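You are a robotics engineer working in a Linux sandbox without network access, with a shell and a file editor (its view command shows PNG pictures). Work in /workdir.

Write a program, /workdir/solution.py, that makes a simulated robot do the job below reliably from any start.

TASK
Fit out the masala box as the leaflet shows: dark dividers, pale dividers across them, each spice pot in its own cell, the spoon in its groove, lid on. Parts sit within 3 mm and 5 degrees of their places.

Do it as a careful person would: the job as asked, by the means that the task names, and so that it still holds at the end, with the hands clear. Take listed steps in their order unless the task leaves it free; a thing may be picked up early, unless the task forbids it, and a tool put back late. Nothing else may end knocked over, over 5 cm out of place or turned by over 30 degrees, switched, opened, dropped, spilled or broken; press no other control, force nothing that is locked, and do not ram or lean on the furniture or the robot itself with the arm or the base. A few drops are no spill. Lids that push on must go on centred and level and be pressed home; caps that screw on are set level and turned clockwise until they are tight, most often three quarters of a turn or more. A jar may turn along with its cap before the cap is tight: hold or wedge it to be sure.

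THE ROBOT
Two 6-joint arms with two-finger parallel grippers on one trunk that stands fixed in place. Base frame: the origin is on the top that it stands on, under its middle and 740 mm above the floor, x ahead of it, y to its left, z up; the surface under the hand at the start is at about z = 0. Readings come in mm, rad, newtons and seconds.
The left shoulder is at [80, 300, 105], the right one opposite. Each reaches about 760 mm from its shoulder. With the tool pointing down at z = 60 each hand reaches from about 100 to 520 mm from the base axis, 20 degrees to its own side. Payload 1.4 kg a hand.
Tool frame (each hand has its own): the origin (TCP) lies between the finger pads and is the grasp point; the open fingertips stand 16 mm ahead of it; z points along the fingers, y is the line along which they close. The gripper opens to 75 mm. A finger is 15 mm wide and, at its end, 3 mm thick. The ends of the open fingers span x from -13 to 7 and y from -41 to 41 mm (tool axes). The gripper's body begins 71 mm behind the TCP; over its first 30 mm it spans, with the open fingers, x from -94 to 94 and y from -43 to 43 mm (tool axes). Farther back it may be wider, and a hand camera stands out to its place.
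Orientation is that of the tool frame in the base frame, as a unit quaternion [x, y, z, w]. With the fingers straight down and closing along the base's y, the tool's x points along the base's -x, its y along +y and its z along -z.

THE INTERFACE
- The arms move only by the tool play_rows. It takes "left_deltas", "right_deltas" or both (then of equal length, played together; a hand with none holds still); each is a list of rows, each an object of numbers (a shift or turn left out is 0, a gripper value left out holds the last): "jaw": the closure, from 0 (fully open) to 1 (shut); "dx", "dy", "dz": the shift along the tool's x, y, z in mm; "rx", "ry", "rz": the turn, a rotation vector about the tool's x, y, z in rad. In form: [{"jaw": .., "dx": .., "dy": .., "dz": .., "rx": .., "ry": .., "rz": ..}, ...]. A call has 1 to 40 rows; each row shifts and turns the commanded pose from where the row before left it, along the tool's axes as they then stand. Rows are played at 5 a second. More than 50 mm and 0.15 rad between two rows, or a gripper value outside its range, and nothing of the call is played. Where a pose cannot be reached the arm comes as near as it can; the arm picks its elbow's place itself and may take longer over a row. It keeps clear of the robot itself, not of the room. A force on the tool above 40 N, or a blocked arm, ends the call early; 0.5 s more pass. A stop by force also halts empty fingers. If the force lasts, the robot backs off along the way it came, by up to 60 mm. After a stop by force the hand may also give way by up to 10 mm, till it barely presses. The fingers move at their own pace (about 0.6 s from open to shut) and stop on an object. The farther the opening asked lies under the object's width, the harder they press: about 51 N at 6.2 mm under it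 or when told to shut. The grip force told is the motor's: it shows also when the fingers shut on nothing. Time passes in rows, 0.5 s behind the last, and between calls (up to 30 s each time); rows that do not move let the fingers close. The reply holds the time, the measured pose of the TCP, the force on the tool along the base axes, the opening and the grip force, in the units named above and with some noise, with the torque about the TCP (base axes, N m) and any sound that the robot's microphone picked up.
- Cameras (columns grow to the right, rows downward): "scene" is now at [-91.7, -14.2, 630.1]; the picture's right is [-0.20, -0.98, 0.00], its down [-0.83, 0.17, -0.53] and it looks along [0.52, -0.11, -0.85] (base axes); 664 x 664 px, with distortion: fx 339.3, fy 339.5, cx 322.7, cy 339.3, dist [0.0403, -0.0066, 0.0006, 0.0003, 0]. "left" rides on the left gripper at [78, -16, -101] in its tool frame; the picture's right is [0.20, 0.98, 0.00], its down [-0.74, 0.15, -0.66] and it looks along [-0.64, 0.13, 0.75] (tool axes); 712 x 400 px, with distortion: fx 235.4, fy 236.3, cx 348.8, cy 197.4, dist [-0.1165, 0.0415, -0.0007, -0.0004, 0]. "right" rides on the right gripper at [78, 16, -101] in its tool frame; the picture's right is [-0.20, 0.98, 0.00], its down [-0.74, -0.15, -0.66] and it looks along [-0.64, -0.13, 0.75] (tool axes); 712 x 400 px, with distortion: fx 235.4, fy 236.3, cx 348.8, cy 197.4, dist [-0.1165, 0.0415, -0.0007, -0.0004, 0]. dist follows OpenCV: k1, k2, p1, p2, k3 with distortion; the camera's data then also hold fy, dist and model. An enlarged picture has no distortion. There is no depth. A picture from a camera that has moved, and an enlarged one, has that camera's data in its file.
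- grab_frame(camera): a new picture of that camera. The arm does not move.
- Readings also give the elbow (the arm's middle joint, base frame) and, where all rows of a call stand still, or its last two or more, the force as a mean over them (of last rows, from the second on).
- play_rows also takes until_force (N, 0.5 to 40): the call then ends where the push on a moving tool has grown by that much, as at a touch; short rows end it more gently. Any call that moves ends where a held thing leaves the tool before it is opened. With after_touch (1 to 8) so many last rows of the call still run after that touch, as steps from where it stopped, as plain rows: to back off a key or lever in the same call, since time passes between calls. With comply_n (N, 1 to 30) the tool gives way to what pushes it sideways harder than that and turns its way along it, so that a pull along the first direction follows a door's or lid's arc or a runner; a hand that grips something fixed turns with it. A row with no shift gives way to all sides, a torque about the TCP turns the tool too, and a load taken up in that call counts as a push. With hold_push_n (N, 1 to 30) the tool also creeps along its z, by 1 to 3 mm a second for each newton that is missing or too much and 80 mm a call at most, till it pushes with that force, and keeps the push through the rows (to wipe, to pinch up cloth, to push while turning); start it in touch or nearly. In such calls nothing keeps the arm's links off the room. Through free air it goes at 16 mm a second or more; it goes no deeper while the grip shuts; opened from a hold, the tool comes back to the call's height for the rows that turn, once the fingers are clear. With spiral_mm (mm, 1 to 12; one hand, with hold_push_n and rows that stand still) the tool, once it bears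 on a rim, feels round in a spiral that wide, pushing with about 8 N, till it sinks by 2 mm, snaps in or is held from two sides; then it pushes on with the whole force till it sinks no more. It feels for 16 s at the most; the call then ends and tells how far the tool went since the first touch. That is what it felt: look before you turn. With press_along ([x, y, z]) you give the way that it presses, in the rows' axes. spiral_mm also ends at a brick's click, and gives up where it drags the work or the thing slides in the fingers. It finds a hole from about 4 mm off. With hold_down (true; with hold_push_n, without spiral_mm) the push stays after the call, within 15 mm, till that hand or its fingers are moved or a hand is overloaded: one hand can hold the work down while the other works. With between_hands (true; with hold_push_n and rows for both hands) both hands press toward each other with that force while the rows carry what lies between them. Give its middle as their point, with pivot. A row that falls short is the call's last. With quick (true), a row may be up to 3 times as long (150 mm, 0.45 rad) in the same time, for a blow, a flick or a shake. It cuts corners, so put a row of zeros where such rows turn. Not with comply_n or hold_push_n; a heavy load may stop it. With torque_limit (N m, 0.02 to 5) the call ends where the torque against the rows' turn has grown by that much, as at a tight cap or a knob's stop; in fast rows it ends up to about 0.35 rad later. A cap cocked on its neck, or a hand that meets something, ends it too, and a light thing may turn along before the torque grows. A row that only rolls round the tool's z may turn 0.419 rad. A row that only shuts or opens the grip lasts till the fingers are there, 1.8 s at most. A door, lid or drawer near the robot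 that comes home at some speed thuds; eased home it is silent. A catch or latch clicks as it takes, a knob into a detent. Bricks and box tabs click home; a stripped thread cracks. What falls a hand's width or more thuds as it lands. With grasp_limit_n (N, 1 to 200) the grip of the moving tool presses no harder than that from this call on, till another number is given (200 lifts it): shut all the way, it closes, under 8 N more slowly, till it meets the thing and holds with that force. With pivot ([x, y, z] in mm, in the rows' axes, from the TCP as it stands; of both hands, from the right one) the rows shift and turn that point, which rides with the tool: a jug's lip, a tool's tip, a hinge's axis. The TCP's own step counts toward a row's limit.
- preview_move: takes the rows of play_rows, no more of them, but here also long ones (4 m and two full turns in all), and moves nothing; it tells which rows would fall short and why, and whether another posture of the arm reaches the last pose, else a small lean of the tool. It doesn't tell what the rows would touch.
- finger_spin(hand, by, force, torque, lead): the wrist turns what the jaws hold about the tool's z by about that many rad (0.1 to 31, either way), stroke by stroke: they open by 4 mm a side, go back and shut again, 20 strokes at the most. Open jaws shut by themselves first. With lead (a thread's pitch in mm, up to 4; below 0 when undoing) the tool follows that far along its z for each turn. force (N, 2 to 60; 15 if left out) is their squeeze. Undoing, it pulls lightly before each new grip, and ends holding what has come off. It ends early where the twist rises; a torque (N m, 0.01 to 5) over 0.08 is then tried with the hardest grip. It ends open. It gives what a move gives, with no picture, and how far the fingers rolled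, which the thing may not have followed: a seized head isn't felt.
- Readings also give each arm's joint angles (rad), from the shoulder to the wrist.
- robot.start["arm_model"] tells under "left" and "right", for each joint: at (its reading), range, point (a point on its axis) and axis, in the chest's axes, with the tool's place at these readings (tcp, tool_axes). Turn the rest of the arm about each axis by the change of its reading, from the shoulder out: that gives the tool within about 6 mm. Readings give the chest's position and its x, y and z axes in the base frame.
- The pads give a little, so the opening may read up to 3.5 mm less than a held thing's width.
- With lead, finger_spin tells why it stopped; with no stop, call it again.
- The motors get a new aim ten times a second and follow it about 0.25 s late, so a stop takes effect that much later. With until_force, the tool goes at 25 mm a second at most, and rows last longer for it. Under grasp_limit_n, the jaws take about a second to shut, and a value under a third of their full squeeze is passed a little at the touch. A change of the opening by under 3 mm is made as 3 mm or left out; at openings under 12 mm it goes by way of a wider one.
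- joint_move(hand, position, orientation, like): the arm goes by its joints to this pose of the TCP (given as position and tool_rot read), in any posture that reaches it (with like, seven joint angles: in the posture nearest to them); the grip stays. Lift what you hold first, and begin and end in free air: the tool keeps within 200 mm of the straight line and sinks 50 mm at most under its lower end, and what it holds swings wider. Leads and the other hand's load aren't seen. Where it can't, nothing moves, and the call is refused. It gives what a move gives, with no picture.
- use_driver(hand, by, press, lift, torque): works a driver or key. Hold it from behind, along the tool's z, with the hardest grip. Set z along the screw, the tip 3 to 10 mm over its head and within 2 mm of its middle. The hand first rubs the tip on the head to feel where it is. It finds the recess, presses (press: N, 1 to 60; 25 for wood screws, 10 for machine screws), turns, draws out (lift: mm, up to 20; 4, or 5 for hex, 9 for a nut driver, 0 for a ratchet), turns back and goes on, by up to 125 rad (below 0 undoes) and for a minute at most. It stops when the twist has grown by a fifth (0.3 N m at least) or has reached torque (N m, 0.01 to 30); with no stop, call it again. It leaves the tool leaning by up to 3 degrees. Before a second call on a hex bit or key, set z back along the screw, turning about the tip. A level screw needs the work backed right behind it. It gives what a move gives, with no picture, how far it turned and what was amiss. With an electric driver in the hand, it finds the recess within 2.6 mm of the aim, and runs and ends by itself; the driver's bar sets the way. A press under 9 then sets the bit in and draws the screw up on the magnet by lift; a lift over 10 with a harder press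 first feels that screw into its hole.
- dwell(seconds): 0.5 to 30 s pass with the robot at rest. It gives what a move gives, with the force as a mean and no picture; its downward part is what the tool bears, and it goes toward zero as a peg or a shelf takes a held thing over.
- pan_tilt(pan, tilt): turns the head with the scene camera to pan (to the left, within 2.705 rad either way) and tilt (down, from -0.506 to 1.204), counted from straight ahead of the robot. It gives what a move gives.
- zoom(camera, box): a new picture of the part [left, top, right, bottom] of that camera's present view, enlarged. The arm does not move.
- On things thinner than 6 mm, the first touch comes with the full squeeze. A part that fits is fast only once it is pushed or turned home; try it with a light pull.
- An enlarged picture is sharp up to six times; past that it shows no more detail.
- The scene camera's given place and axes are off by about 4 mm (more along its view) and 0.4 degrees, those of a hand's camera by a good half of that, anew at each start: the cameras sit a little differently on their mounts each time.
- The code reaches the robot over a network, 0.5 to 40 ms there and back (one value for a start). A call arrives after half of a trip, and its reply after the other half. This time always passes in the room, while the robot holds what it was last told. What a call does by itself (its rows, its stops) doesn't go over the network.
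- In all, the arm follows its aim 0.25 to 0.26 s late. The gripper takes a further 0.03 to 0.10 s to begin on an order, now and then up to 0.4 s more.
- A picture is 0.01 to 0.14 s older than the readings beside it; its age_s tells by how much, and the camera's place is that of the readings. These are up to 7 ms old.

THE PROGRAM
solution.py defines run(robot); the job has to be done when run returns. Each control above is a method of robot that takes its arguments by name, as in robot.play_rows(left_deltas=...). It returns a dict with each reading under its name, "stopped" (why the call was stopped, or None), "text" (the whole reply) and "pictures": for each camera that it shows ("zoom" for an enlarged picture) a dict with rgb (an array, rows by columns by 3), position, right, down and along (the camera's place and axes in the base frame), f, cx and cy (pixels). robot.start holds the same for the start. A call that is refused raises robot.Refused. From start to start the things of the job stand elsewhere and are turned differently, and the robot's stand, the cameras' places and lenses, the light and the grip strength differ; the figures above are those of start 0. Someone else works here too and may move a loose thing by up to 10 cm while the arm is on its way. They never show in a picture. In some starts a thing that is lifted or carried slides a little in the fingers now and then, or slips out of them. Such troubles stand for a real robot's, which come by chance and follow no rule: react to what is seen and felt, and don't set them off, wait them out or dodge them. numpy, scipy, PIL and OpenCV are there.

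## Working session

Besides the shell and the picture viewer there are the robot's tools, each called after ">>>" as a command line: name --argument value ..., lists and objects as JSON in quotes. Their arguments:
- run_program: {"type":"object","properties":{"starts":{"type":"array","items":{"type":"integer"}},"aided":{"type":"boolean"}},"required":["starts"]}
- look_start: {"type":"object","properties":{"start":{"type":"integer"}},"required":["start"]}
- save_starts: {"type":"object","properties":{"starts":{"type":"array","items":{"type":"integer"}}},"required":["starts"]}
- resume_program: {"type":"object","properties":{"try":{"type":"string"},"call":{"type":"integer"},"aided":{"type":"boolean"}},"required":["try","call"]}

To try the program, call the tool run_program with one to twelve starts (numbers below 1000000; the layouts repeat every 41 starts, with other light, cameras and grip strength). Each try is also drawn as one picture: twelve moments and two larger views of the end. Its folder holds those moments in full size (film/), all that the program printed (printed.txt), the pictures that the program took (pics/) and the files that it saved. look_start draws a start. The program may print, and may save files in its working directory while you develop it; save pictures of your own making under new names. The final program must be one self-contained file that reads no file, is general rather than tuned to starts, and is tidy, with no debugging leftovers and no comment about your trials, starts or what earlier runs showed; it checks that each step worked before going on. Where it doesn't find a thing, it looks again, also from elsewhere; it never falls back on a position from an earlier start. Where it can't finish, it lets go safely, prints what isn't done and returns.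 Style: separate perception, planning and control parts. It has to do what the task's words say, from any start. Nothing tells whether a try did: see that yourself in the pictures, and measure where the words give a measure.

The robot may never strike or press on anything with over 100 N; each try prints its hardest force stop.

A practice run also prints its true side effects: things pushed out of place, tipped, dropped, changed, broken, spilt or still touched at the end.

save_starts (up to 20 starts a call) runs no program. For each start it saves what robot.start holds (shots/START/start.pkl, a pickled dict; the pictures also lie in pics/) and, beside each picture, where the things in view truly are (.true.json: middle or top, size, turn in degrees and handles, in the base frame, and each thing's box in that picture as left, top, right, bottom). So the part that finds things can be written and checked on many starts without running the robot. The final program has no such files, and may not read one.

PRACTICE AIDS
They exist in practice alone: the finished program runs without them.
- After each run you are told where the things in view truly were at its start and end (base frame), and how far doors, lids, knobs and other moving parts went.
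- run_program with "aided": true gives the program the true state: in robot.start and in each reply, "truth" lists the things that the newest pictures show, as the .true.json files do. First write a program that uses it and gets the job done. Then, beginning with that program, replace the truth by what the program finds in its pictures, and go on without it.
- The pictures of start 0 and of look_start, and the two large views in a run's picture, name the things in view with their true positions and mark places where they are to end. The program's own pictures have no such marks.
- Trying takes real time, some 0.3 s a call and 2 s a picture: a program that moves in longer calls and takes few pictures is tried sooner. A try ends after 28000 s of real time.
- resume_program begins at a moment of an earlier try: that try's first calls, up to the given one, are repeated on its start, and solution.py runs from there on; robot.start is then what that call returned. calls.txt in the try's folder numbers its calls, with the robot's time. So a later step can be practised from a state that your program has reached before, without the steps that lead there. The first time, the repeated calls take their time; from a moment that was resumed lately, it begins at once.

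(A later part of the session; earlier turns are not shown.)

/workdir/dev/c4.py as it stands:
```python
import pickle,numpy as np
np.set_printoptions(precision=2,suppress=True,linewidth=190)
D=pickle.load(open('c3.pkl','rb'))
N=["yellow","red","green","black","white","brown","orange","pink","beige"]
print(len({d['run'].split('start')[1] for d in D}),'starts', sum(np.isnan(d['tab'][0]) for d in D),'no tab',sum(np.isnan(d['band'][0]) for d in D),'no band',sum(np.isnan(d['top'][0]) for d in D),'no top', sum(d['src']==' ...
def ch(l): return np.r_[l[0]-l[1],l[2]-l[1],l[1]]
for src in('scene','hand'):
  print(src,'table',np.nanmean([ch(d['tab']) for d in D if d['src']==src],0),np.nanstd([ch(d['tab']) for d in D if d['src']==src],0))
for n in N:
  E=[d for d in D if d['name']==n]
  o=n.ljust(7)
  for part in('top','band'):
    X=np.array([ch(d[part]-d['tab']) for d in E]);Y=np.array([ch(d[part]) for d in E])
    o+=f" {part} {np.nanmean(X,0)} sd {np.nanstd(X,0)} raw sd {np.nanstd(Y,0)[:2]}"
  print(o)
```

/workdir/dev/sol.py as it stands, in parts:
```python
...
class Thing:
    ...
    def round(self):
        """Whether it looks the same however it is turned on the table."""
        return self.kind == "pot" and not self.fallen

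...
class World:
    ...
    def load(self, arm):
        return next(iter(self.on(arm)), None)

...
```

```bash
cd /workdir/dev; cat >> c4.py <<'E'
print('-----')
OFF=np.array([-0.06,0.02,-0.28])
def feat(d,mode):
    t,b=ch(d['top']-d['tab']),ch(d['band']-d['tab'])-OFF
    return {'top':t,'band':b,'both':np.nanmean([t,b],0)}[mode]
import warnings;warnings.simplefilter('ignore')
for mode in('top','band','both'):
    X=np.array([feat(d,mode) for d in D]);y=np.array([N.index(d['name']) for d in D]);ok=~np.isnan(X[:,0]);X=X[ok];y=y[ok];E=[d for d,o in zip(D,ok) if o]
    M=np.array([np.median(X[y==k],0) for k in range(9)])
    S=np.c_[0.03+0.07*np.abs(M[:,:2]-(0.27,0))*(1,1.6),np.full(9,0.12)]
    G=np.linalg.norm((X[:,None]-M)/S,axis=2);own=G[np.arange(len(y)),y];G2=G.copy();G2[np.arange(len(y)),y]=99;oth=G2.min(1)
    print(mode,len(y),'wrong',(oth<own).sum(),'own pct',np.percentile(own,[50,90,99,100]),'other pct',np.percentile(oth,[0,1,10,50]),'margin',np.sort(oth-own)[:8])
    for i in np.argsort(oth-own)[:4]: print('   ',E[i]['run'],E[i]['n'],E[i]['name'],E[i]['src'],X[i],f"own {own[i]:.1f} other {N[G2[i].argmin()]} {oth[i]:.1f} a {E[i]['a']:.2f} face {E[i]['face']:.2f}")
    if mode=='both': print(dict(zip(N,M.round(2).tolist())))
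E
python3 c4.py | sed -n '/-----/,$p'
```

```text
-----
top 1600 wrong 13 own pct [0.76 2.02 4.96 9.76] other pct [2.1  4.78 5.55 7.69] margin [-5.21 -4.92 -4.86 -4.25 -2.79 -2.75 -2.26 -2.06]
    022_start12 752 yellow hand [ 0.37 -0.31  0.4 ] own 7.3 other beige 2.1 a 0.76 face 0.84
    022_start12 598 yellow hand [ 0.35 -0.31  0.48] own 7.8 other beige 2.9 a 0.77 face 0.84
    022_start12 444 yellow hand [ 0.35 -0.32  0.47] own 7.7 other beige 2.8 a 0.71 face 0.84
    022_start12 281 red hand [ 0.51 -0.04 -0.16] own 9.8 other beige 5.5 a 1.00 face 0.98
band 1588 wrong 0 own pct [0.97 2.23 4.04 5.37] other pct [4.27 4.55 5.16 8.02] margin [0.9  0.97 1.12 1.15 1.23 1.23 1.25 1.3 ]
    021_start18 260 white hand [ 0.28 -0.09 -0.01] own 3.7 other beige 4.6 a 1.00 face 0.35
    021_start18 259 white hand [ 0.27 -0.08 -0.04] own 3.8 other beige 4.8 a 1.00 face 0.30
    021_start25 412 beige hand [ 0.37 -0.27 -0.24] own 3.7 other brown 4.8 a 1.00 face 0.29
    022_start12 32 yellow scene [ 0.48 -0.99 -0.38] own 5.4 other orange 6.5 a 1.00 face 0.37
both 1602 wrong 1 own pct [0.66 1.74 3.23 5.78] other pct [3.98 4.73 5.34 7.86] margin [-0.42  0.85  1.25  1.35  1.41  1.52  1.64  1.7 ]
    022_start12 281 red hand [ 0.85 -0.06 -0.47] own 5.8 other pink 5.4 a 1.00 face 0.98
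    022_start33 348 orange hand [ 0.79 -0.46 -0.43] own 3.1 other brown 4.0 a 1.00 face 0.46
    022_start12 12 brown scene [ 0.42 -0.17 -0.41] own 4.1 other beige 5.4 a 1.00 face 0.26
    022_start12 280 red hand [ 1.01 -0.08 -0.49] own 4.5 other orange 5.9 a 1.00 face 0.95
{'yellow': [0.57, -1.35, 0.17], 'red': [1.31, -0.1, -0.9], 'green': [0.08, -0.64, 0.07], 'black': [0.36, -0.04, -0.9], 'white': [0.3, -0.01, 0.38], 'brown': [0.61, -0.32, -0.47], 'orange': [0.95, -0.71, -0.37], 'pink': [0.88, 0.22, -0.31], 'beige': [0.4, -0.25, 0.21]}
```

```bash
cd /workdir/dev; cat > c5.py <<'E'
import pickle,numpy as np,warnings;warnings.simplefilter('ignore')
np.set_printoptions(precision=2,suppress=True,linewidth=190)
D=[d for d in pickle.load(open('c3.pkl','rb')) if not np.isnan(d['tab'][0])]
N=["yellow","red","green","black","white","brown","orange","pink","beige"]
def ch(l): return np.r_[l[0]-l[1],l[2]-l[1],l[1]]
y=np.array([N.index(d['name']) for d in D])
Tp=np.array([ch(d['top']-d['tab']) for d in D]);Bd=np.array([ch(d['band']-d['tab']) for d in D])
OFF=np.array([0.05,-0.02,0.28])
M=np.array([np.nanmedian(Bd[y==k],0) for k in range(9)]).round(2);print(dict(zip(N,M.tolist())))
S=np.c_[0.03+0.07*np.abs(M[:,:2]-(0.24,0))*(1,1.6),np.full(9,0.14)]
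GB=np.linalg.norm((Bd[:,None]-M)/S,axis=2);GT=np.linalg.norm((Tp[:,None]-OFF-M)/S,axis=2)
def ev(G,l):
    ok=~np.isnan(G[:,0]);G=G[ok];yy=y[ok];own=G[np.arange(len(yy)),yy];G2=G.copy();G2[np.arange(len(yy)),yy]=99;oth=G2.min(1)
    print(l,len(yy),'wrong',(oth<own).sum(),'own',np.percentile(own,[50,90,99,100]),'other',np.percentile(oth,[0,1,10,50]),'margin',np.sort(oth-own)[:8])
ev(GB,'band');ev(GT,'top')
for cap in(3,4,5,6):
  for w in(0.3,0.5,1): ev((GB+w*np.minimum(GT,cap))/(1+w),f'cap{cap} w{w}')
print([(d['run'],d['name'],d['src'],round(d['face'],2),round(d['a'],2)) for d in D if np.isnan(d['band'][0])])
print(np.percentile([d['b'] for d in D],[1,5,50]),np.percentile([d['face'] for d in D],[0,1,5,50]))
E
python3 c5.py
```

```text
{'yellow': [0.52, -1.3, -0.1], 'red': [1.27, -0.09, -1.23], 'green': [0.04, -0.62, -0.14], 'black': [0.29, -0.03, -1.22], 'white': [0.24, -0.01, 0.08], 'brown': [0.55, -0.3, -0.69], 'orange': [0.88, -0.69, -0.69], 'pink': [0.81, 0.22, -0.59], 'beige': [0.34, -0.23, -0.1]}
band 1588 wrong 0 own [0.92 2.07 3.76 4.9 ] other [4.4  4.69 5.19 7.91] margin [1.35 1.45 1.63 1.66 1.67 1.69 1.72 1.73]
top 1600 wrong 20 own [1.2  2.02 5.21 9.9 ] other [2.03 4.54 5.41 7.72] margin [-5.19 -4.94 -4.87 -4.82 -3.09 -2.85 -2.73 -2.31]
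cap3 w0.3 1586 wrong 0 own [0.98 1.95 3.42 4.46] other [4.07 4.3  4.69 6.77] margin [1.28 1.37 1.41 1.43 1.44 1.59 1.6  1.61]
cap3 w0.5 1586 wrong 0 own [1.02 1.92 3.31 4.27] other [3.93 4.13 4.46 6.27] margin [1.24 1.24 1.25 1.25 1.3  1.39 1.53 1.59]
cap3 w1 1586 wrong 0 own [1.07 1.87 3.11 3.95] other [3.7  3.85 4.1  5.45] margin [0.93 0.93 1.04 1.06 1.11 1.15 1.2  1.22]
cap4 w0.3 1586 wrong 0 own [0.98 1.98 3.54 4.69] other [4.3  4.53 4.92 7.01] margin [1.43 1.51 1.6  1.6  1.62 1.64 1.76 1.82]
cap4 w0.5 1586 wrong 0 own [1.02 1.93 3.4  4.6 ] other [4.26 4.46 4.79 6.6 ] margin [1.24 1.39 1.45 1.51 1.58 1.58 1.63 1.69]
cap4 w1 1586 wrong 0 own [1.07 1.89 3.38 4.45] other [4.2  4.35 4.6  5.95] margin [0.93 0.95 1.04 1.32 1.38 1.49 1.5  1.56]
cap5 w0.3 1586 wrong 0 own [0.98 1.98 3.54 4.88] other [4.53 4.76 5.14 7.24] margin [1.53 1.61 1.65 1.73 1.83 1.85 1.87 2.05]
cap5 w0.5 1586 wrong 0 own [1.02 1.93 3.43 4.86] other [4.6  4.77 5.12 6.94] margin [1.11 1.46 1.5  1.72 1.84 1.9  1.91 1.96]
cap5 w1 1586 wrong 0 own [1.07 1.89 3.62 4.85] other [4.69 4.81 5.09 6.45] margin [0.45 1.06 1.15 1.32 1.46 1.82 1.88 1.95]
cap6 w0.3 1586 wrong 0 own [0.98 1.98 3.54 4.88] other [4.66 4.82 5.29 7.47] margin [1.4  1.73 1.84 1.87 1.88 2.08 2.08 2.11]
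cap6 w0.5 1586 wrong 0 own [1.02 1.93 3.68 4.86] other [4.68 4.85 5.31 7.27] margin [0.93 1.72 1.79 1.83 1.9  1.98 2.17 2.3 ]
cap6 w1 1586 wrong 0 own [1.07 1.89 3.91 5.08] other [4.69 4.93 5.36 6.95] margin [0.18 1.06 1.34 1.45 1.65 1.73 1.82 1.99]
[('021_start16', 'yellow', 'hand', np.float64(0.06), np.float64(1.0)), ('021_start16', 'yellow', 'hand', np.float64(0.09), np.float64(1.0)), ('021_start16', 'yellow', 'hand', np.float64(0.06), np.float64(1.0)), ('021_start17', 'green', 'hand', np.float64(-0.01), np.float64(1.0)), ('021_start17', 'green', 'hand', np.float64(-0.01), np.float64(1.0)), ('021_start27', 'yellow', 'hand', np.float64(0.07), np.float64(1.0)), ('021_start27', 'yellow', 'hand', np.float64(0.1), np.float64(1.0)), ('021_start27', 'orange', 'hand', np.float64(0.05), np.float64(1.0)), ('021_start27', 'orange', 'hand', np.float64(0.1), np.float64(1.0)), ('022_start21', 'yellow', 'hand', np.float64(0.08), np.float64(1.0)), ('022_start21', 'yellow', 'hand', np.float64(0.11), np.float64(1.0)), ('022_start3', 'black', 'hand', np.float64(0.08), np.float64(1.0)), ('022_start3', 'black', 'hand', np.float64(0.09), np.float64(1.0)), ('022_start35', 'green', 'hand', np.float64(0.78), np.float64(1.0))]
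[0.29 1.   1.  ] [-0.01  0.17  0.29  0.52]
```

```bash
cd /workdir/dev; awk '/== checkpoint call 671/{f=1} f' ../runs/022_start33/log.txt | grep -v "preview_move\|zoom\|grab_frame" | head -48 | cut -c1-260; echo; awk '/>> take lid/{f=1} f' ../runs/022_start21/log.txt | grep -v "preview_move\|zoom\|grab_frame" | awk '/>> inspect/{f=1} f' | head -32 | cut -c1-200
```

```text
== checkpoint call 671 lid
>> bring lid 
>> choose lid 
>> take lid [right tilt 16 cost 2.1]
#675 t=628.5 play_rows r n=25 jaw=[0.33]  p=[ 410.  -344.8  103.6] F=[ 4.6 -1.1  2.8] op=49.8 g=0.1
   fit495 LID sc=0.71 n=758 moved=[ 2.9  0.3 -0.3  0.6 -0.3  0.2] at=[ 405.4 -351.1   -0.3  170.9    0.6]
#677 t=629.6 play_rows r n=2 jaw=[]  p=[ 408.6 -346.9   89.1] F=[2.5 0.1 0.4] op=49.8 g=0.0
   fit496 LID sc=0.69 n=743 moved=[ 2.3  1.4 -0.2  0.7 -0.3  0.1] at=[ 405.5 -352.    -0.2  170.8    0.7]
#679 t=631.1 play_rows r n=4 jaw=[]  p=[ 406.3 -347.3   63.8] F=[-1.1  0.3  0.5] op=49.8 g=0.0
#680 t=632.1 play_rows r n=2 jaw=[]  p=[ 406.6 -347.1   57. ] F=[-2.1  0.1 -1.1] op=49.8 g=0.1
#681 t=633.0 play_rows r n=2 jaw=[]  p=[ 410.4 -347.8   60.1] F=[ 0.4 -0.9  0.9] op=49.8 g=0.0
#682 t=634.0 play_rows r n=2 jaw=[]  p=[ 410.2 -347.6   60.2] F=[ 1.5 -0.5 -0.1] op=49.8 g=0.1
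#683 t=634.9 play_rows r n=1 jaw=[1.0]  p=[ 410.3 -347.4   60.1] F=[ 2.4 -0.8  1.1] op=20.9 g=56.8
   fit497 LID sc=0.65 n=670 moved=[ 2.7  0.9 -0.7  0.6 -0.4  0.3] at=[ 405.  -351.3   -0.7  171.1    0.7]
#685 t=636.8 play_rows r n=6 jaw=[]  p=[ 406.  -347.    97.7] F=[ 0.9 -0.5 -3.6] op=20.9 g=57.0
>> set_down lid [right tilt 16 cost 2.1]
#687 t=639.9 play_rows r n=18 jaw=[]  p=[ 433.2 -176.9  150.4] F=[ 0.  -0.2 -0.6] op=0.0 g=43.6 STOPPED stopped in row 11 (right hand): the held thing left the tool; the commanded pose is now the measured one TXT stopped in row 11 (right hand): the held thing 
   HELD lid moved [ 18.4 -47.   56.3] tilt 12 z 58.0
!! TROUBLE stopped in row 11 (right hand): the held thing left the tool; the commanded pose is now the measured one
>> back_off 
>> take_stock 
>> park 
#688 t=640.6 joint_move 
#690 t=646.0 play_rows r n=24 jaw=[]  p=[ 315.7 -297.9  506.9] F=[-0.1 -2.  -5.5] op=0.0 g=44.0
   fit498 BOX+14 sc=0.57 n=1500 moved=[-0.  -0.1  0.2  0.  -0.   0. ] at=[407.  -59.3   0.2 -99.2   0. ]
   fit499 BOX+14 sc=0.56 n=1500 moved=[ 0.  -0.1  0.3  0.1 -0.1  0. ] at=[407.  -59.4   0.3 -99.2   0.1]
   fit500 RACK sc=0.74 n=494 moved=[ 0.5  0.2 -0.6 -0.  -0.  -0. ] at=[425.  195.9  -0.6   0.8   0.1]
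   fit501 SPOON_REST sc=0.64 n=162 moved=[-0.5 -1.3 -0.5  0.  -0.  -0.2] at=[ 238.8 -119.9   -0.5  -87.4    0. ]
   fit502 LID sc=0.17 n=760 moved=[ 1.6 -5.  -0.2 -0.   0.  -3. ] at=[ 426.2 -180.6   -0.2 -138.6    0. ]
   fit503 LID sc=0.32 n=921 moved=[-3.  -2.7  0.6  0.   0.1  0.1] at=[ 460.7 -239.7    0.6  114.1    0.1]
   fit504 LID sc=0.31 n=940 moved=[15.6 -8.8  1.  -0.1 -0.1  2.7] at=[ 444.8 -245.7    1.    26.7    0.2]
   fit505 LID sc=0.26 n=653 moved=[23.1 -7.5 -0.5  0.   0.   4. ] at=[-192.5   55.1   -0.5   94.     0. ]
>> park 
   fit506 LID sc=0.17 n=776 moved=[ 8.3 -3.8 -0.  -0.  -0.  -1.7] at=[ 422.3 -186.2   -0.  -137.3    0. ]
   fit507 LID sc=0.30 n=920 moved=[-3.5 -2.5  0.   0.1  0.   0.1] at=[ 460.7 -240.2    0.   114.1    0.1]
   fit508 LID sc=0.31 n=939 moved=[15.4 -8.5  1.3 -0.1 -0.2  2.8] at=[ 444.5 -245.5    1.3   26.8    0.2]
   fit509 LID sc=0.26 n=653 moved=[23.1 -7.5  0.3  0.  -0.   3.9] at=[-192.5   55.1    0.3   93.9    0. ]
#704 t=651.9 pan_tilt 
   fit510 LID sc=0.18 n=769 moved=[ 9.  -6.8 -0.4 -0.  -0.  -2. ] at=[ 419.7 -184.5   -0.4 -137.6    0. ]
   fit511 LID sc=0.30 n=952 moved=[-0.3  1.   1.7 -0.1  0.1 -0.1] at=[ 456.2 -241.7    1.7  113.9    0.2]
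   fit512 LID sc=0.31 n=656 moved=[  3.2 -11.8   1.   -0.    0.   -0.8] at=[-188.2  -39.8    1.    89.2    0. ]
   fit513 LID sc=0.32 n=942 moved=[17.6 -7.4  2.3  0.1 -0.2  1. ] at=[ 446.1 -246.6    2.3   25.     0.2]
#710 t=655.5 pan_tilt 
   fit514 LID sc=0.17 n=763 moved=[-0.9 -5.6  0.4  0.   0.  -1.2] at=[ 427.6 -178.5    0.4 -136.8    0. ]
   fit515 LID sc=0.31 n=911 moved=[-2.5 -3.8  2.8 -0.1 -0.   0.4] at=[ 464.5 -235.8    2.8  114.4    0.1]
   fit516 LID sc=0.36 n=943 moved=[13.1 -8.9  2.9 -0.3 -0.5  1.9] at=[ 445.6 -243.8    2.9   25.9    0.5]
   fit517 LID sc=0.17 n=649 moved=[ -0.7 -12.5   1.   -0.1  -0.   -0.8] at=[-187.5   79.3    1.    89.2    0.1]
#718 t=662.5 play_rows r n=22 jaw=[0.0]  p=[ 329.1 -213.4  202.1] F=[6.5 3.7 5.4] op=74.9 g=0.1

>> inspect right lid
   fit503 BOX+15 sc=0.45 n=1500 moved=[ 0.5  0.  -0.8  0.  -0.1 -0.1] at=[ 407.7 -111.7   -0.8  -95.5    0.1]
   fit504 BOX+15 sc=0.46 n=1500 moved=[ 0.6  0.  -0.8  0.2 -0.3 -0.1] at=[ 407.7 -111.9   -0.8  -95.5    0.4]
   fit505 LID sc=0.58 n=672 moved=[0.6 0.8 0.5 0.  0.2 0.2] at=[ 407.8 -110.8   23.7   84.7    0.3]
   fit506 LID sc=0.64 n=667 moved=[ 0.8  0.7  1.3 -0.1  0.   0.1] at=[ 407.8 -110.6   24.5   84.6    0.1]
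!! TROUBLE the lid does not show in its place
>> back_off 
>> take_stock 
>> park 
#671 t=643.3 play_rows r n=32 jaw=[]  p=[ 316.5 -294.8  507. ] F=[-0.4 -2.6 -4.7] op=44.9 g=0.1
   fit507 BOX+14 sc=0.51 n=1500 moved=[ 0.7  1.2  0.   0.   0.  -0.1] at=[ 408.8 -112.2    0.   -95.5    0. ]
   fit508 BOX+14 sc=0.22 n=1500 moved=[ 7.6 -0.6  1.2 -0.2  0.   1.1] at=[ 406.4 -118.9    1.2  -94.4    0.2]
   fit509 RACK sc=0.79 n=495 moved=[ 0.1 -0.1  0.1 -0.  -0.  -0. ] at=[433.1  92.2   0.1  -8.8   0. ]
   fit510 SPOON_REST sc=0.68 n=162 moved=[ 0.3 -1.3 -0.4  0.  -0.  -0.4] at=[ 199.   -97.6   -0.4 -119.4    0. ]
   fit511 LID sc=0.59 n=370 moved=[ -7.6 -17.5  -1.9   0.5   0.   -0.1] at=[ 425.2 -120.3   -1.9   84.4    0.5]
>> choose lid 
!! TROUBLE no arm can bring the lid to its place
>> back_off 
>> take_stock 
>> park 
   fit512 BOX+14 sc=0.56 n=1500 moved=[ 0.1  0.3  0.   0.   0.  -0. ] at=[ 408.9 -112.2    0.   -95.5    0.1]
   fit513 RACK sc=0.80 n=495 moved=[ 0.  -0.1  0.1 -0.  -0.  -0. ] at=[433.3  92.2   0.1  -8.8   0. ]
   fit514 SPOON_REST sc=0.67 n=162 moved=[-0.   0.  -0.3  0.  -0.  -0. ] at=[ 199.1  -97.6   -0.3 -119.4    0. ]
>> choose lid 
!! TROUBLE no arm can bring the lid to its place
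>> back_off 
>> take_stock 
>> park 
   fit515 BOX+14 sc=0.56 n=1500 moved=[ 0.1  0.2 -0.   0.   0.  -0. ] at=[ 408.9 -112.2   -0.   -95.5    0.1]
   fit516 BOX+14 sc=0.56 n=1500 moved=[ 0.1  1.2 -1.   0.2  0.   0. ] at=[ 409.9 -112.3   -1.   -95.5    0.2]
   fit517 RACK sc=0.79 n=495 moved=[-0.  -0.1  0.1 -0.  -0.  -0. ] at=[433.2  92.2   0.1  -8.8   0. ]
   fit518 SPOON_REST sc=0.67 n=162 moved=[-0.   0.1 -0.3  0.  -0.  -0. ] at=[ 199.1  -97.6   -0.3 -119.4    0. ]
```

```bash
cd /workdir/dev; cat s/70_control.py; sed -n 110,223p s/40_fitting.py
```

```text
# ======================================================================================
# Control
# ======================================================================================

MOST_ROWS = 40


def straight(start, end, step=30.0, turn=0.12):
    """Poses along a straight line, the last of them at its end."""
    way = change(start, end)
    count = int(max(np.linalg.norm(way[:3]) / step, np.linalg.norm(way[3:]) / turn)) + 1
    return [between(start, end, (i + 1) / count) for i in range(count)]


def offset_like(T, actual, wanted):
    """T, shifted and turned about its own origin as it takes to get from actual to wanted."""
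    return pose(wanted[:3, :3] @ actual[:3, :3].T @ T[:3, :3], T[:3, 3] + wanted[:3, 3] - actual[:3, 3])


def rows_along(aims):
    """The rows that lead from the first of these poses through the others."""
    return [dict(zip(("dx", "dy", "dz", "rx", "ry", "rz"), change(A, B).tolist())) for A, B in zip(aims, aims[1:])]


class Hands:
    """Moves the arms. Tool poses are true ones, as far as the arms' models know them."""

    def __init__(self, robot, arms, planner):
        self.robot, self.arms, self.planner = robot, arms, planner

    def _take(self, reply):
        for arm in self.arms.values():
            arm.read(reply)
        return reply

    def play(self, arm, aims, jaw=None):
        """Leads the commanded pose through these aims. Returns why that was cut short, or None."""
        for first in range(0, len(aims), MOST_ROWS):
            rows = rows_along([arm.aim, *aims[first:first + MOST_ROWS]])
            if jaw is not None:
                rows[0]["jaw"] = float(jaw)
            try:
                reply = self._take(self.robot.play_rows(**{f"{arm.hand}_deltas": rows}))
            except self.robot.Refused as refusal:
                return str(refusal)
            arm.aim = aims[first + len(rows) - 1]
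            if reply["stopped"] or "out of reach" in reply["text"]:
                arm.aim, arm.aim_sure = arm.reading, False
                return reply["stopped"] or f"the {arm.hand} arm fell short"
        return None

    def _would_follow(self, arm, aims):
        """Asks the robot whether it can follow these aims."""
        picked = [aims[i] for i in np.linspace(len(aims) - 1, 0, min(len(aims), MOST_ROWS)).astype(int)[::-1]]
        try:
            reply = self.robot.preview_move(**{f"{arm.hand}_deltas": rows_along([arm.aim, *picked])})
        except self.robot.Refused:
            return False
        return "fall short" not in reply["text"]

    def _anchor(self, arm):
        """Makes the commanded pose a known one again; the hand must be in free air."""
        if not arm.aim_sure:
            aim = arm.reading
            try:
                self._take(self.robot.joint_move(hand=arm.hand, position=aim[:3, 3].tolist(),
                                                 orientation=Rotation.from_matrix(aim[:3, :3]).as_quat().tolist()))
                arm.aim, arm.aim_sure = aim, True
            except self.robot.Refused:
                arm.aim = aim

    def _way(self, arm, end, onward=()):
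        """Aims along a clear way to these joint angles, or None. The robot has to accept them and the onward ones."""
        for other in self.arms.values():
            if other is not arm and not other.parked and end is not arm.park:
                self.travel(other, other.park)
        self._anchor(arm)
        for route in itertools.islice(self.planner.routes(arm, end), 5):
            aims = [arm.aim]
            for q in route:
                aims += straight(aims[-1], tool_at(arm.hand, q), 45, 0.14)
            if self._would_follow(arm, [*aims[1:], *onward]):
                return aims[1:]
        return None

    def can_reach(self, arm, end):
        return self._way(arm, end) is not None

    def can_work(self, arm, tool, hover):
        """Whether the arm can get over this tool pose, down to it, and a little to each side of it."""
        stances = [arm.model.joints(T) for T in (over(tool, hover), *(shift(*p) @ tool for p in circle(6, -1, 4)))]
        if any(q is None for q in stances):
            return False
        return self._way(arm, stances[0], [tool_at(arm.hand, q) for q in stances[1:]]) is not None

    def travel(self, arm, end, opening=None):
        """Takes the arm along a clear way to these joint angles."""
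        aims = self._way(arm, end)
        if aims is None:
            raise Trouble(f"the {arm.hand} arm has no clear way")
        stopped = self.play(arm, aims, None if opening is None else 1 - opening / FULL_OPENING)
        if stopped:
            raise Trouble(stopped)

    def travel_to(self, arm, tool, opening=None):
        end = arm.model.joints(tool)
        if joint_room(end) < 0:
            raise Trouble(f"the {arm.hand} arm cannot get there")
        self.travel(arm, end, opening)

    def aim_for(self, arm, tool):
        """The command that brings the tool to this pose, if it trails its command as it does now."""
        return offset_like(arm.aim, arm.reading, arm.reading_at(tool))

    def go(self, arm, tool, step=20.0):
        """Moves in a straight line. Returns why that was stopped, or None."""
        aims = straight(arm.aim, self.aim_for(arm, tool), step)
        return self.play(arm, aims + aims[-1:])

    def settle(self, arm, tool, level=1.0, height=2.0, turn=0.5, tries=4):
        """Corrects until the readings put the tool this near to the pose, in mm and degrees."""
        for _ in range(tries):
            off = arm.pose[:3, 3] - tool[:3, 3]
            if np.hypot(*off[:2]) < level and abs(off[2]) < height and np.linalg.norm(change(arm.pose, tool)[3:]) < turn * DEG:
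                return
            stopped = self.go(arm, tool)
            if stopped:
                raise Trouble(stopped)

    def wiggle(self, arm, aim, place, radius, turn):
        """Circles what the hand holds at this place in it, twisting it to and fro, and comes back."""
        middle = aim @ place
        path = [flat(radius * np.cos(a), radius * np.sin(a), turn * np.sin(0.6 * a)) for a in np.arange(1, 13) * np.pi / 3]
        self.play(arm, [middle @ step @ inv(place) for step in path] + [aim])

    def jaws(self, arm, opening):
        self.play(arm, [arm.aim], 1 - opening / FULL_OPENING)

    between_pixels = np.where(peak, 0.5 * (before - after) / np.minimum(before - 2 * here + after, -1e-9), 0)
    if polarity is None:
        here = np.linalg.norm(np.log(profile[:, 3:-1] / profile[:, 1:-3]), axis=2)
    best = np.argsort(-here * peak, axis=1)[:, :count]
    return (np.take_along_axis(offsets[2:-2] + stride * between_pixels, best, 1),
            np.take_along_axis(here * peak, best, 1))


class Fit:
    """Finds the pose of a rigid group of parts from their edges in one or more views.

    parts are shapes with their poses in the group's frame, others are solids that stand around.
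    guess and cov tell what is known beforehand. The result is in pose; score tells from 0 to 1
    how well the edges were met, count how many points of them were in view, and noise is the
    covariance that the pictures alone leave.
    """

    def __init__(self, views, parts, guess, cov, others=(), starts=120):
        self.views, self.parts, self.others = views, parts, list(others)
        self.guess, self.cov, self.pose = guess, cov, guess
        self.score, self.count, self.noise = 0.0, 0, cov
        self.random = np.random.default_rng(0)
        # Silhouettes against the table lead from a rough guess; all the edges finish.
        search = cov
        for _ in range(2 if self._swing(cov) > 7 else 0):
            if self._step(True, search, starts):
                search = search / 6
        while self._swing(search) > 5 and self._step(False, search, starts):
            search = search / 4
        for narrower, tries in ((1, starts), (16, starts // 6), (100, 1)):
            if not self._step(False, search / narrower, tries):
                self.score = 0.0

    def _swing(self, cov):
        """By how many pixels the edges move, typically, within this covariance."""
        slopes = [self._edges(view, 150)[3] for view in self.views]
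        return max((np.sqrt(np.mean((J @ cov * J).sum(1))) for J in slopes if len(J)), default=0.0)

    def _solids(self):
        return [(shape, self.pose @ T) for shape, T in self.parts] + self.others

    def _edges(self, view, most):
        """The edge points in view: pixels, normals, and how each moves along its normal with the pose."""
        eye, points, tangents = view.camera[:3, 3], [], []
        for shape, T in self.parts:
            p, t = shape.outline(apply(inv(self.pose @ T), eye))
            points.append(apply(T, p))
            tangents.append(t @ T[:3, :3].T)
        points, tangents = np.vstack(points), np.vstack(tangents)
        to_camera = inv(view.camera) @ self.pose
        keep = np.flatnonzero(view.open_at(view.lens.pixels(apply(to_camera, points))))
        keep = self.random.permutation(keep)[:3 * most]
        keep = keep[~hidden_by(self._solids(), eye, apply(self.pose, points[keep]))][:most]
        points, tangents = points[keep], tangents[keep]
        pixels = view.lens.pixels(apply(to_camera, points))
        moves = np.stack([view.lens.pixels(apply(to_camera, points + 0.01 * axis)) - pixels
                          for axis in np.eye(3)], 1) / 0.01
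        along = np.einsum("ni,nij->nj", tangents, moves)
        normals = along[:, ::-1] * (1, -1) / (np.linalg.norm(along, axis=1)[:, None] + 1e-9)
        slopes = np.einsum("nij,nj->ni", moves, normals)
        return points, pixels, normals, np.c_[slopes, np.cross(points, slopes)]

    def _matches(self, view, by_silhouette, search, most):
        """For each edge point in view: its slopes, and the offsets and worth of the steps it may lie on."""
        _, pixels, normals, J = self._edges(view, 3 * most if by_silhouette else most)
        if len(J) < 4:
            return None
        reach = 3 * np.sqrt(np.percentile((J @ search * J).sum(1), 90)) + 3
        if not by_silhouette:
            stride = max(1.0, reach / 20)
            image = view.light if stride < 1.3 else cv2.GaussianBlur(view.light, (0, 0), 0.5 * stride)
            offsets, sizes = edge_peaks(image, pixels, normals, int(reach / stride), stride, count=5)
            return J, offsets, sizes ** 2 / (sizes ** 2 + 0.06 ** 2)
        gap = max(2.0, view.lens.f[0] / 300)
        behind, ahead = (hidden_by(self._solids(), view.camera[:3, 3], view.on_level(pixels + s * gap * normals, 0.2), 0)
                         for s in (-1, 1))
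        rim = behind != ahead
        if rim.sum() < 25:
            return None
        stride = max(1.0, reach / 30)
        image = cv2.GaussianBlur(view.foreign, (0, 0), 0.6 * stride)
        offsets, sizes = edge_peaks(image, pixels[rim], normals[rim], int(reach / stride), stride,
                                    np.where(ahead[rim], 1, -1), 5)
        return J[rim], offsets, sizes ** 2 / (sizes ** 2 + 0.2 ** 2)

    def _step(self, by_silhouette, search, tries):
        """Slides the edges onto the pictures' steps from many starts and keeps the best outcome."""
        found = [self._matches(view, by_silhouette, search, 350 if tries > 1 else 1500) for view in self.views]
        found = [match for match in found if match]
        if not found:
            return False
        J, offsets, worth = (np.vstack(part) for part in zip(*found))
        prior, so_far = np.linalg.inv(self.cov), change(self.guess, self.pose)
        moves = self.random.normal(size=(tries, 6)) @ np.linalg.cholesky(search).T * 1.2
        moves[0] = 0
        swing = np.sqrt(np.mean((J @ search * J).sum(1)))
        finest = max(2.0 if by_silhouette else 1.0, swing / 6)
        products = (J[:, :, None] * J[:, None]).reshape(len(J), 36)
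        for width in np.geomspace(max(swing / 1.5, finest), finest, 7):
            misses = offsets - (moves @ J.T)[..., None]
            weights = worth / (1 + (misses / width) ** 2) ** 2
            nearest = weights.argmax(2)[..., None]
            weights, misses = (np.take_along_axis(part, nearest, 2)[..., 0] for part in (weights, misses))
            trust = min(1.0, 300 / len(J)) / width ** 2
            information = trust * (weights @ products).reshape(-1, 6, 6)
            pull = trust * (weights * misses) @ J - (so_far + moves) @ prior
            moves += np.linalg.solve(information + prior, pull[..., None])[..., 0]
        total = so_far + moves
        best = np.argmax(weights.mean(1) - 0.002 * (total @ prior * total).sum(1))
        self.pose = self.pose @ twist(moves[best])
        self.score, self.count = weights[best].mean(), len(J)
        self.noise = np.linalg.inv(information[best] + 1e-4 * prior)
        return True
```

```bash
cd /workdir/dev; cat s/60_planning.py
```

```text
# ======================================================================================
# Planning
# ======================================================================================

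@dataclass
class Handling:
    """How one kind of part is taken and set down."""

    width: float        # between the fingers
    top: float          # the height of what the fingers hold
    holds: tuple        # pairs, the best first: how far towards the camera it is held, and how far below that top
    approach: float     # the opening on the way down to it
    release: float      # the opening that lets it go
    hover: float        # how far over its place it clears everything
    entry: float        # how far over its place it begins to go in
    play: float         # how well it is lined up before that
    seated: float       # how far over its place it may be let go
    grips: tuple        # the hand's headings on it, in degrees
    turns: tuple        # the turns that leave it looking the same
    best_tilt: float = 0.0      # the hand's tilt, in degrees, from which the camera sees it best

    def grip(self, hold, heading, tilt):
        """The tool's pose in the part's frame."""
        R, (off_centre, depth) = pointing(heading, tilt), hold
        lowest = (np.array([(8, 0, FINGERTIP), (-5, 0, FINGERTIP)]) @ R[2]).min()
        middle = -rz(heading)[:, 0] * max(0, off_centre - 7.4 * max(0, tilt)) - R @ (0, 0, 9)
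        return pose(R, (*middle[:2], self.top - depth - lowest))


ALL_ROUND, BOTH_WAYS = tuple(range(0, 360, 15)), (0, 180)
HANDLING = {
    "dark": Handling(4, DIVIDER_HEIGHT, ((12, 17), (40, 14), (64, 14)), 22, 15, 38, 28, 1.1, 4.0, BOTH_WAYS, BOTH_WAYS, 23),
    "pale": Handling(4, DIVIDER_HEIGHT, ((12, 17), (62, 14)), 22, 15, 38, 28, 1.1, 4.0, BOTH_WAYS, BOTH_WAYS, 23),
    "pot": Handling(50, POT_HEIGHT, ((0, 14),), 75, 58, 50, 28, 1.6, 4.0, ALL_ROUND, ALL_ROUND),
    "spoon": Handling(9, 6, ((0, 6.5),), 32, 15, 36, 14, 1.6, 5.0, BOTH_WAYS, (0,)),
    "lid": Handling(20, 56, ((0, 17),), 50, 45, 36, 10, 1.2, 3.5, ALL_ROUND, BOTH_WAYS)}
PICK_HOVER = 48.0
# How near to its place a part has to be: by the task, to be left alone for good, and to be left until the next review.
ALLOWED, CLOSE, ROUGHLY = 3.0, 2.3, 4.5
TILTS = np.array([0, 8, 16, 23, 30, 36, 42, 47, 52, 56, 60, -10, -20, -30]) * DEG
FLATTEST_IN_BOX = 45 * DEG    # a flatter hand has its camera too low to see into the box

HULLS = {"box": Shape([(-98, 98, -114, 114, 0, RIM)], step=50),
         "lid": Shape([(-98, 98, -114, 114, 0, 33)], drums=[(0, 0, 10, 33, 56)], step=50),
         "rack": Shape([(-88, 88, -50, 50, 0, 32)], step=50),
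         "rest": Shape([(-56, 56, -15, 15, 0, 19)], step=50),
         "leaflet": Shape([(0, 70, -210, 210, 0, 300)], step=50), "pot": POT}
MAST = Shape([(-150, -70, -45, 45, 0, 700)], drums=[(-60, 0, 60, 0, 60)], step=200)
ARM_FOOT = Shape([(-36, 36, -100, 100, 0, 20)], drums=[(5, 0, 55, 0, 150)], step=200)
BEYOND_TABLE = 75.0


def raised(T, height):
    return shift(z=height) @ T


def over(tool, height):
    """The tool's pose at this height over another. A hand that is stretched out flat also draws back."""
    outward = tool[:2, 2]
    flatness = np.clip(7 * (np.hypot(*outward) - 0.7), 0, 1)
    return shift(*-outward * height * flatness, height) @ tool


def approach_opening(thing):
    how = HANDLING[thing.kind]
    return how.release if isinstance(thing.base, Thing) and thing.base.kind == "box" else how.approach


def load_points(thing):
    """Points on a carried thing, in its own frame."""
    if thing.kind == "pot":
        return np.vstack([circle(POT_RADIUS, z, 10) for z in (0, 21, POT_HEIGHT)])
    low, high = HULLS.get(thing.kind, thing.shape).bounds
    steps = [np.linspace(low[i], high[i], 2 + int((high[i] - low[i]) / 25)) for i in (0, 1)]
    return grid(*steps, (0, min(high[2], 33)))


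def centred(thing, place):
    """A thing's place in the tool's frame once the fingers have closed on it and squared it."""
    axis = place[:3, 2] if thing.kind in ("pot", "lid") else None
    if axis is None:
        across = place[:3, 1] * np.sign(place[1, 1])
        turn = rot(np.cross(across, (0, 1, 0)))
    else:
        turn = rot(np.cross(axis, axis * (1, 0, 1)))
    held = apply(place, (0, 0, HANDLING[thing.kind].top - 8))
    return pose(turn, held * (1, 0, 1)) @ shift(*-held) @ place


def misfit(thing, at, place):
    """How far a thing's farthest point lies beside its place, and how high its highest foot stands over it."""
    off = inv(place) @ at
    if thing.kind == "pot":
        return np.hypot(*off[:2, 3]), off[2, 3] + POT_RADIUS * np.sin(lean_of(off))
    feet = grid(*thing.shape.bounds.T[:2], [0])
    moved = apply(off, feet) - feet
    return np.abs(moved[:, :2]).max(), moved[:, 2].max()


def in_place(thing, base, target, within):
    if thing.base is not base or not thing.known:
        return False
    off = min((inv(target @ flat(0, 0, turn * DEG)) @ thing.place for turn in HANDLING[thing.kind].turns),
              key=lambda off: abs(yaw_of(off)))
    turned = thing.kind != "pot" and abs(yaw_of(off)) > 3.5 * DEG
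    return np.linalg.norm(off[:3, 3]) < within and lean_of(off) < 4 * DEG and not turned


class Transfer:
    """One arm's way to take a thing and to set it down at target, a pose in the frame of base."""

    def __init__(self, cost, arm, grip, base, target):
        self.cost, self.arm, self.grip, self.base, self.target = cost, arm, grip, base, target

    @property
    def goal(self):
        return self.target if self.base is None else self.base.pose @ self.target


class Planner:
    def __init__(self, world, arms):
        self.world, self.arms = world, arms
        self.barred = {arm: [] for arm in arms.values()}

    # ---- room ----

    def _obstacles(self):
        """The things that stand in the way, each with a shape that covers it."""
        for thing in self.world.things:
            if thing.known and not isinstance(thing.base, Arm):
                if thing.kind in HULLS or thing.base is None:
                    yield thing, HULLS.get(thing.kind, thing.shape)

    def _gaps(self, arm, stances, opening, load=None, touching=()):
        """For each stance, a tool pose with its joints: the least gap to the surroundings, and to the robot itself.

        The fingers may be in among the things given as touching. The other arm is taken to be parked.
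        """
        fingers, body = finger_points(opening), body_balls(arm.hand)
        carried = np.zeros((0, 3)) if load is None else apply(load.place, load_points(load))
        hand = np.vstack([fingers, carried, body[:, :3]])
        links_at = np.array([arm_balls(arm.hand, q) for _, q in stances])
        points = np.concatenate([[apply(T, hand) for T, _ in stances], links_at[..., :3]], 1)
        radii = np.r_[np.zeros(len(fingers) + len(carried)), body[:, 3], links_at[0, :, 3]]
        index = np.arange(len(radii))
        is_finger, is_link = index < len(fingers), index >= len(hand)
        flattened = points.reshape(-1, 3)

        def gaps_to(shape, T):
            return shape.distance(apply(inv(T), flattened)).reshape(points.shape[:2]) - radii

        outer = np.where(is_finger & bool(touching), np.inf, points[..., 2] - radii)
        outer = np.minimum(outer, self.world.inside_table(flattened).reshape(outer.shape) + BEYOND_TABLE - radii)
        for thing, hull in self._obstacles():
            outer = np.minimum(outer, np.where(is_finger & (thing in touching), np.inf, gaps_to(hull, thing.pose)))
        inner = gaps_to(MAST, np.eye(4))
        for other in self.arms.values():
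            inner = np.minimum(inner, np.where(is_link & (other is arm), np.inf, gaps_to(ARM_FOOT, shift(*BASES[other.hand]))))
            if other is arm:
                balls, counted = links_at[:, None, :2], ~is_link
            else:
                body = body_balls(other.hand)
                body[:, :3] = apply(tool_at(other.hand, other.park), body[:, :3])
                balls, counted = np.vstack([arm_balls(other.hand, other.park), body])[None, None], True
            between_balls = np.linalg.norm(points[:, :, None] - balls[..., :3], axis=-1) - balls[..., 3]
            inner = np.minimum(inner, np.where(counted, between_balls.min(2) - radii, np.inf))
        return outer.min(1), inner.min(1)

    def clearance(self, arm, stances, opening, load=None):
        return np.minimum(*self._gaps(arm, stances, opening, load))

    def bar(self, arm, tool):
        """Notes a tool pose at which the arm turned out not to be able to work."""
        q = arm.model.joints(tool)
        if q is not None:
            self.barred[arm].append(q)

    def _near_barred(self, arm, q):
        distances = np.array([np.linalg.norm(q - other) for other in self.barred[arm]])
        return np.inf if (distances < 0.06).any() else 8 * np.exp(-0.5 * (distances / 0.35) ** 2).sum()

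    def strain(self, arm, tools, hover, opening, touching):
        """What speaks against working at each of these tool poses and over it; infinite where it cannot be done."""
        costs, stances = np.full(len(tools), np.inf), {}
        for i, T in enumerate(tools):
            if joint_room(joints_for(arm.hand, T)) > -0.1:
                pair = [(at, arm.model.joints(at)) for at in (T, over(T, hover))]
                if min(joint_room(q) for _, q in pair) > 0.03:
                    stances[i] = pair
        if stances:
            gaps = self._gaps(arm, sum(stances.values(), []), opening, touching=touching)
            for (i, pair), outer, inner in zip(stances.items(), *(part.reshape(-1, 2).min(1) for part in gaps)):
                room, q = min(joint_room(q) for _, q in pair), pair[0][1]
                if min(outer, inner) > 2.5:
                    costs[i] = (25 * max(0, 0.18 - room) + 6 * max(0, 0.8 - q[2]) + 0.4 * abs(q[5]) + abs(q[4])
                                + 0.5 * max(0, 14 - outer) + 0.12 * max(0, 55 - inner) + self._near_barred(arm, q))
        return costs

    def _pick_costs(self, arm, thing, tools):
        return self.strain(arm, tools, PICK_HOVER, approach_opening(thing), (thing, thing.base))

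    def _place_costs(self, arm, thing, base, tools):
        how = HANDLING[thing.kind]
        return self.strain(arm, tools, how.hover + 10, how.release, (thing, base))

    # ---- which arm, which grip ----

    def transfers(self, thing, start, base, target):
        """The best way for each arm that can take the thing from start to target, the best first."""
        how, best = HANDLING[thing.kind], {}
        goal = target if base is None else base.pose @ target
        for arm, hold, tilt in itertools.product(self.arms.values(), how.holds, TILTS):
            awkward = (0.1 * abs(tilt / DEG - how.best_tilt) * (3 if how.best_tilt else 1) + (tilt < 0)
                       + (0.1 * max(0, abs(tilt) / DEG - 25)) ** 2 + 0.16 * (hold[0] - how.holds[0][0]))
            if arm in best and best[arm].cost < awkward or base is not None and tilt > FLATTEST_IN_BOX:
                continue
            grips = {heading: how.grip(hold, heading * DEG, tilt) for heading in how.grips}
            picks = dict(zip(grips, self._pick_costs(arm, thing, [start @ grip for grip in grips.values()])))
            if min(picks.values()) == np.inf:
                continue
            places = dict(zip(grips, self._place_costs(arm, thing, base, [goal @ grip for grip in grips.values()])))
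            cost, heading, turn = min((awkward + picks[h] + places[(h + turn) % 360], h, turn)
                                      for h in how.grips for turn in how.turns)
            if cost < (best[arm].cost if arm in best else np.inf):
                best[arm] = Transfer(cost, arm, grips[heading], base, target @ flat(0, 0, turn * DEG))
        return sorted(best.values(), key=lambda transfer: transfer.cost)

    def pairing(self, things, targets):
        """Gives each of some things that are alike the target that suits it."""
        def cost(thing, target):
            options = thing.known and self.transfers(thing, thing.pose, self.world.box, target)
            return options[0].cost if options else 1e3
        return min((list(zip(things, order)) for order in itertools.permutations(targets)),
                   key=lambda pairs: sum(cost(*pair) for pair in pairs))

    def free_spots(self, thing):
        """Places on the table with room for this thing, well apart, those in reach of both arms first."""
        spots = grid(np.arange(100, 660, 20), np.arange(-700, 701, 20), [10])
        gaps = np.min([hull.distance(apply(inv(other.pose), spots)) for other, hull in self._obstacles() if other is not thing]
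                      + [ARM_FOOT.distance(spots - base) - 50 for base in BASES.values()]
                      + [self.world.inside_table(spots) - 30], 0) - thing.radius
        spots, gaps, chosen = spots[gaps > 5, :2], gaps[gaps > 5], []
        for spot in spots[np.argsort(np.hypot(spots[:, 0] - 230, 1.3 * spots[:, 1]) - 4 * np.minimum(gaps, 35))]:
            if all(np.hypot(*(spot - other)) > 55 for other in chosen):
                chosen.append(spot)
        return [flat(*spot) for spot in chosen]

    def _relays(self, thing, base, target):
        """Transfers to spots on the table from where the thing can go on to its target."""
        for spot in self.free_spots(thing):
            first = apart(spot, thing.pose) > 60 and self.transfers(thing, thing.pose, None, spot)
            onward = first and self.transfers(thing, spot, base, target)
            if onward:
                first[0].cost = max(first[0].cost, onward[0].cost) + 5
                yield first[0]

    def landings(self, arm, thing, grip, lie=UPRIGHT):
        """Transfers of a thing in this grip to spots on the table; lie is the pose over the spot at which it is let go."""
        for spot in self.free_spots(thing):
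            targets = [spot @ flat(0, 0, turn * DEG) @ lie for turn in ALL_ROUND]
            costs = self._place_costs(arm, thing, None, [target @ grip for target in targets])
            if costs.min() < np.inf:
                yield Transfer(costs.min(), arm, grip, None, targets[costs.argmin()])

    def _rightings(self, pot):
        """Transfers that turn a fallen pot so far that it comes to stand when it is let go."""
        middle, top, lean = apply(pot.pose, (0, 0, POT_HEIGHT / 2)), pot.pose[:3, 2], lean_of(pot.pose)
        azimuth = np.arctan2(top[1], top[0])
        for arm, slant, (side, flattest) in itertools.product(self.arms.values(), (40, 30, 15, 0), ((1, 55), (-1, 40))):
            R = pointing(azimuth + (side < 0) * np.pi, -side * slant * DEG)
            tool, short = pose(R, middle - R @ (0, 0, 7)), max(0, lean - (slant + flattest) * DEG)
            pick = self._pick_costs(arm, pot, [tool])[0]
            if pick < np.inf and short < 37 * DEG:
                lie = pose(rot(rz(azimuth)[:, 1] * (short - lean)) @ pot.pose[:3, :3], (0, 0, POT_RADIUS * np.sin(short)))
                for transfer in itertools.islice(self.landings(arm, pot, inv(pot.pose) @ tool, lie), 4):
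                    transfer.cost += pick + 15 * short
                    yield transfer

    def next_transfer(self, thing, base, target):
        """The transfer to make now: straight to the target, or first to a spot from where that is easier."""
        if thing.fallen:
            options = list(self._rightings(thing))
        else:
            options = self.transfers(thing, thing.pose, base, target)
            if thing.kind in ("pot", "lid") and (not options or options[0].cost > 13):
                options += itertools.islice(self._relays(thing, base, target), 5)
        if not options:
            raise Trouble(f"no arm can bring the {thing.name} to its place")
        return min(options, key=lambda transfer: transfer.cost)

    # ---- ways ----

    def _way(self, arm, end, load, rise, pull):
        """Stances from here to the joints given, lifted by rise and drawn in by pull on the way."""
        here, there = arm.pose, arm.model.true(end)
        count = int(max(np.abs(end - arm.q).max() / 0.1, (np.linalg.norm(there[:3, 3] - here[:3, 3]) + 2 * rise) / 25)) + 2
        lowest, stances = min(here[2, 3], there[2, 3]), []
        level = load is not None and max(lean_of(T @ load.place) for T in (here, there)) < 15 * DEG
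        for part in np.linspace(0, 1, count + 1)[1:-1]:
            hump = min(1.0, 5 * min(part, 1 - part))
            along = part * part * (3 - 2 * part)
            q = arm.q + (end - arm.q) * along
            T = arm.model.true(q)
            if level:
                up = (T @ load.place)[:3, 2]
                T[:3, :3] = rot(np.cross(up, (0, 0, 1)) * min(1.0, 2 * hump)) @ T[:3, :3]
            T[:3, 3] -= rz(q[0])[:, 0] * pull * hump
            T[2, 3] = max(T[2, 3], lowest + (max(here[2, 3], there[2, 3], lowest + rise) - lowest) * hump * (rise > 0))
            bent = arm.model.joints(T)
            q = np.clip(q if bent is None or np.abs(bent - q).max() > 1.2 else bent, JOINT_LOW + 0.02, JOINT_HIGH - 0.02)
            stances.append((arm.model.true(q), q))
        return [(here, arm.q), *stances, (there, end)]

    def routes(self, arm, end):
        """Lists of joint angles along ways to these: first those with room to spare, then the tight ones."""
        load, tight = self.world.load(arm), []
        for rise, pull in ((25, 0), (0, 0), (55, 0), (25, 70), (100, 0), (70, 130), (70, -90), (170, 50), (170, -120)):
            stances = self._way(arm, end, load, rise, pull)
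            gaps = self.clearance(arm, stances, max(arm.opening, 60 * (load is None)), load)
            from_start, to_end = (np.array([np.linalg.norm(T[:3, 3] - stances[i][0][:3, 3]) for T, _ in stances])
                                  for i in (0, -1))
            wanted = np.minimum(18, np.minimum(gaps[0] + 0.15 * from_start, gaps[-1] + 0.15 * to_end) - 3)
            lack, route = (wanted - gaps).max(), [q for _, q in stances[1:]]
            if lack <= 0:
                yield route
            elif lack < 12:
                tight.append((lack, route))
        yield from (route for _, route in sorted(tight, key=lambda entry: entry[0]))

    def aside(self, arm):
        """The stance in which a loaded arm keeps its load upright and is least in the way."""
        load, options = self.world.load(arm), []
        for swing, far in itertools.product(np.arange(-60, 61, 20) * DEG, (260, 340, 420)):
            R = rz(swing - arm.q[0]) @ arm.pose[:3, :3]
            T = pose(R, BASES[arm.hand] + rz(swing)[:, 0] * far + (0, 0, 150))
            q = arm.model.joints(T)
            if joint_room(q) > 0.03 and self.clearance(arm, [(T, q)], arm.opening, load)[0] > 25:
                options.append((abs(T[1, 3]) - 0.5 * T[0, 3], q))
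        return max(options, key=lambda option: option[0])[1] if options else arm.q

    def sweep(self, likely):
        """Pairs of an arm and a point for it to overlook: first the likely points, then the whole table."""
        pairs = [(min(self.arms.values(), key=lambda arm: np.linalg.norm(point - BASES[arm.hand])), point) for point in likely]
        return pairs + [(arm, BASES[arm.hand] + rz(swing * DEG)[:, 0] * far) for arm in self.arms.values()
                        for swing, far in ((0, 560), (50, 520), (100, 330), (0, 330), (-50, 520), (-100, 330))]

    def viewpoints(self, arm, point):
        """Clear stances from which the hand's camera overlooks this point, with differing wrists."""
        way = point[:2] - BASES[arm.hand][:2]
        azimuth, far = np.arctan2(way[1], way[0]), np.hypot(*way)
        for roll, height, back in ((0, 200, 110), (45, 150, 70), (-45, 150, 70), (0, 130, 60), (25, 230, 160)):
            for tilt in (12, 20, 30, 40):
                R = rz(azimuth) @ ry(-tilt * DEG) @ pointing(roll * DEG)
                ahead = rz(azimuth + 0.6 * roll * DEG)[:, 0] * (back + 2.5 * (tilt - 12))
                T = pose(R, BASES[arm.hand] + rz(azimuth)[:, 0] * np.clip(far, 330, 560) - ahead + (0, 0, height))
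                q = arm.model.joints(T)
                if joint_room(q) > 0.05 and self.clearance(arm, [(T, q)], FULL_OPENING)[0] > 35:
                    yield q
                    break
```

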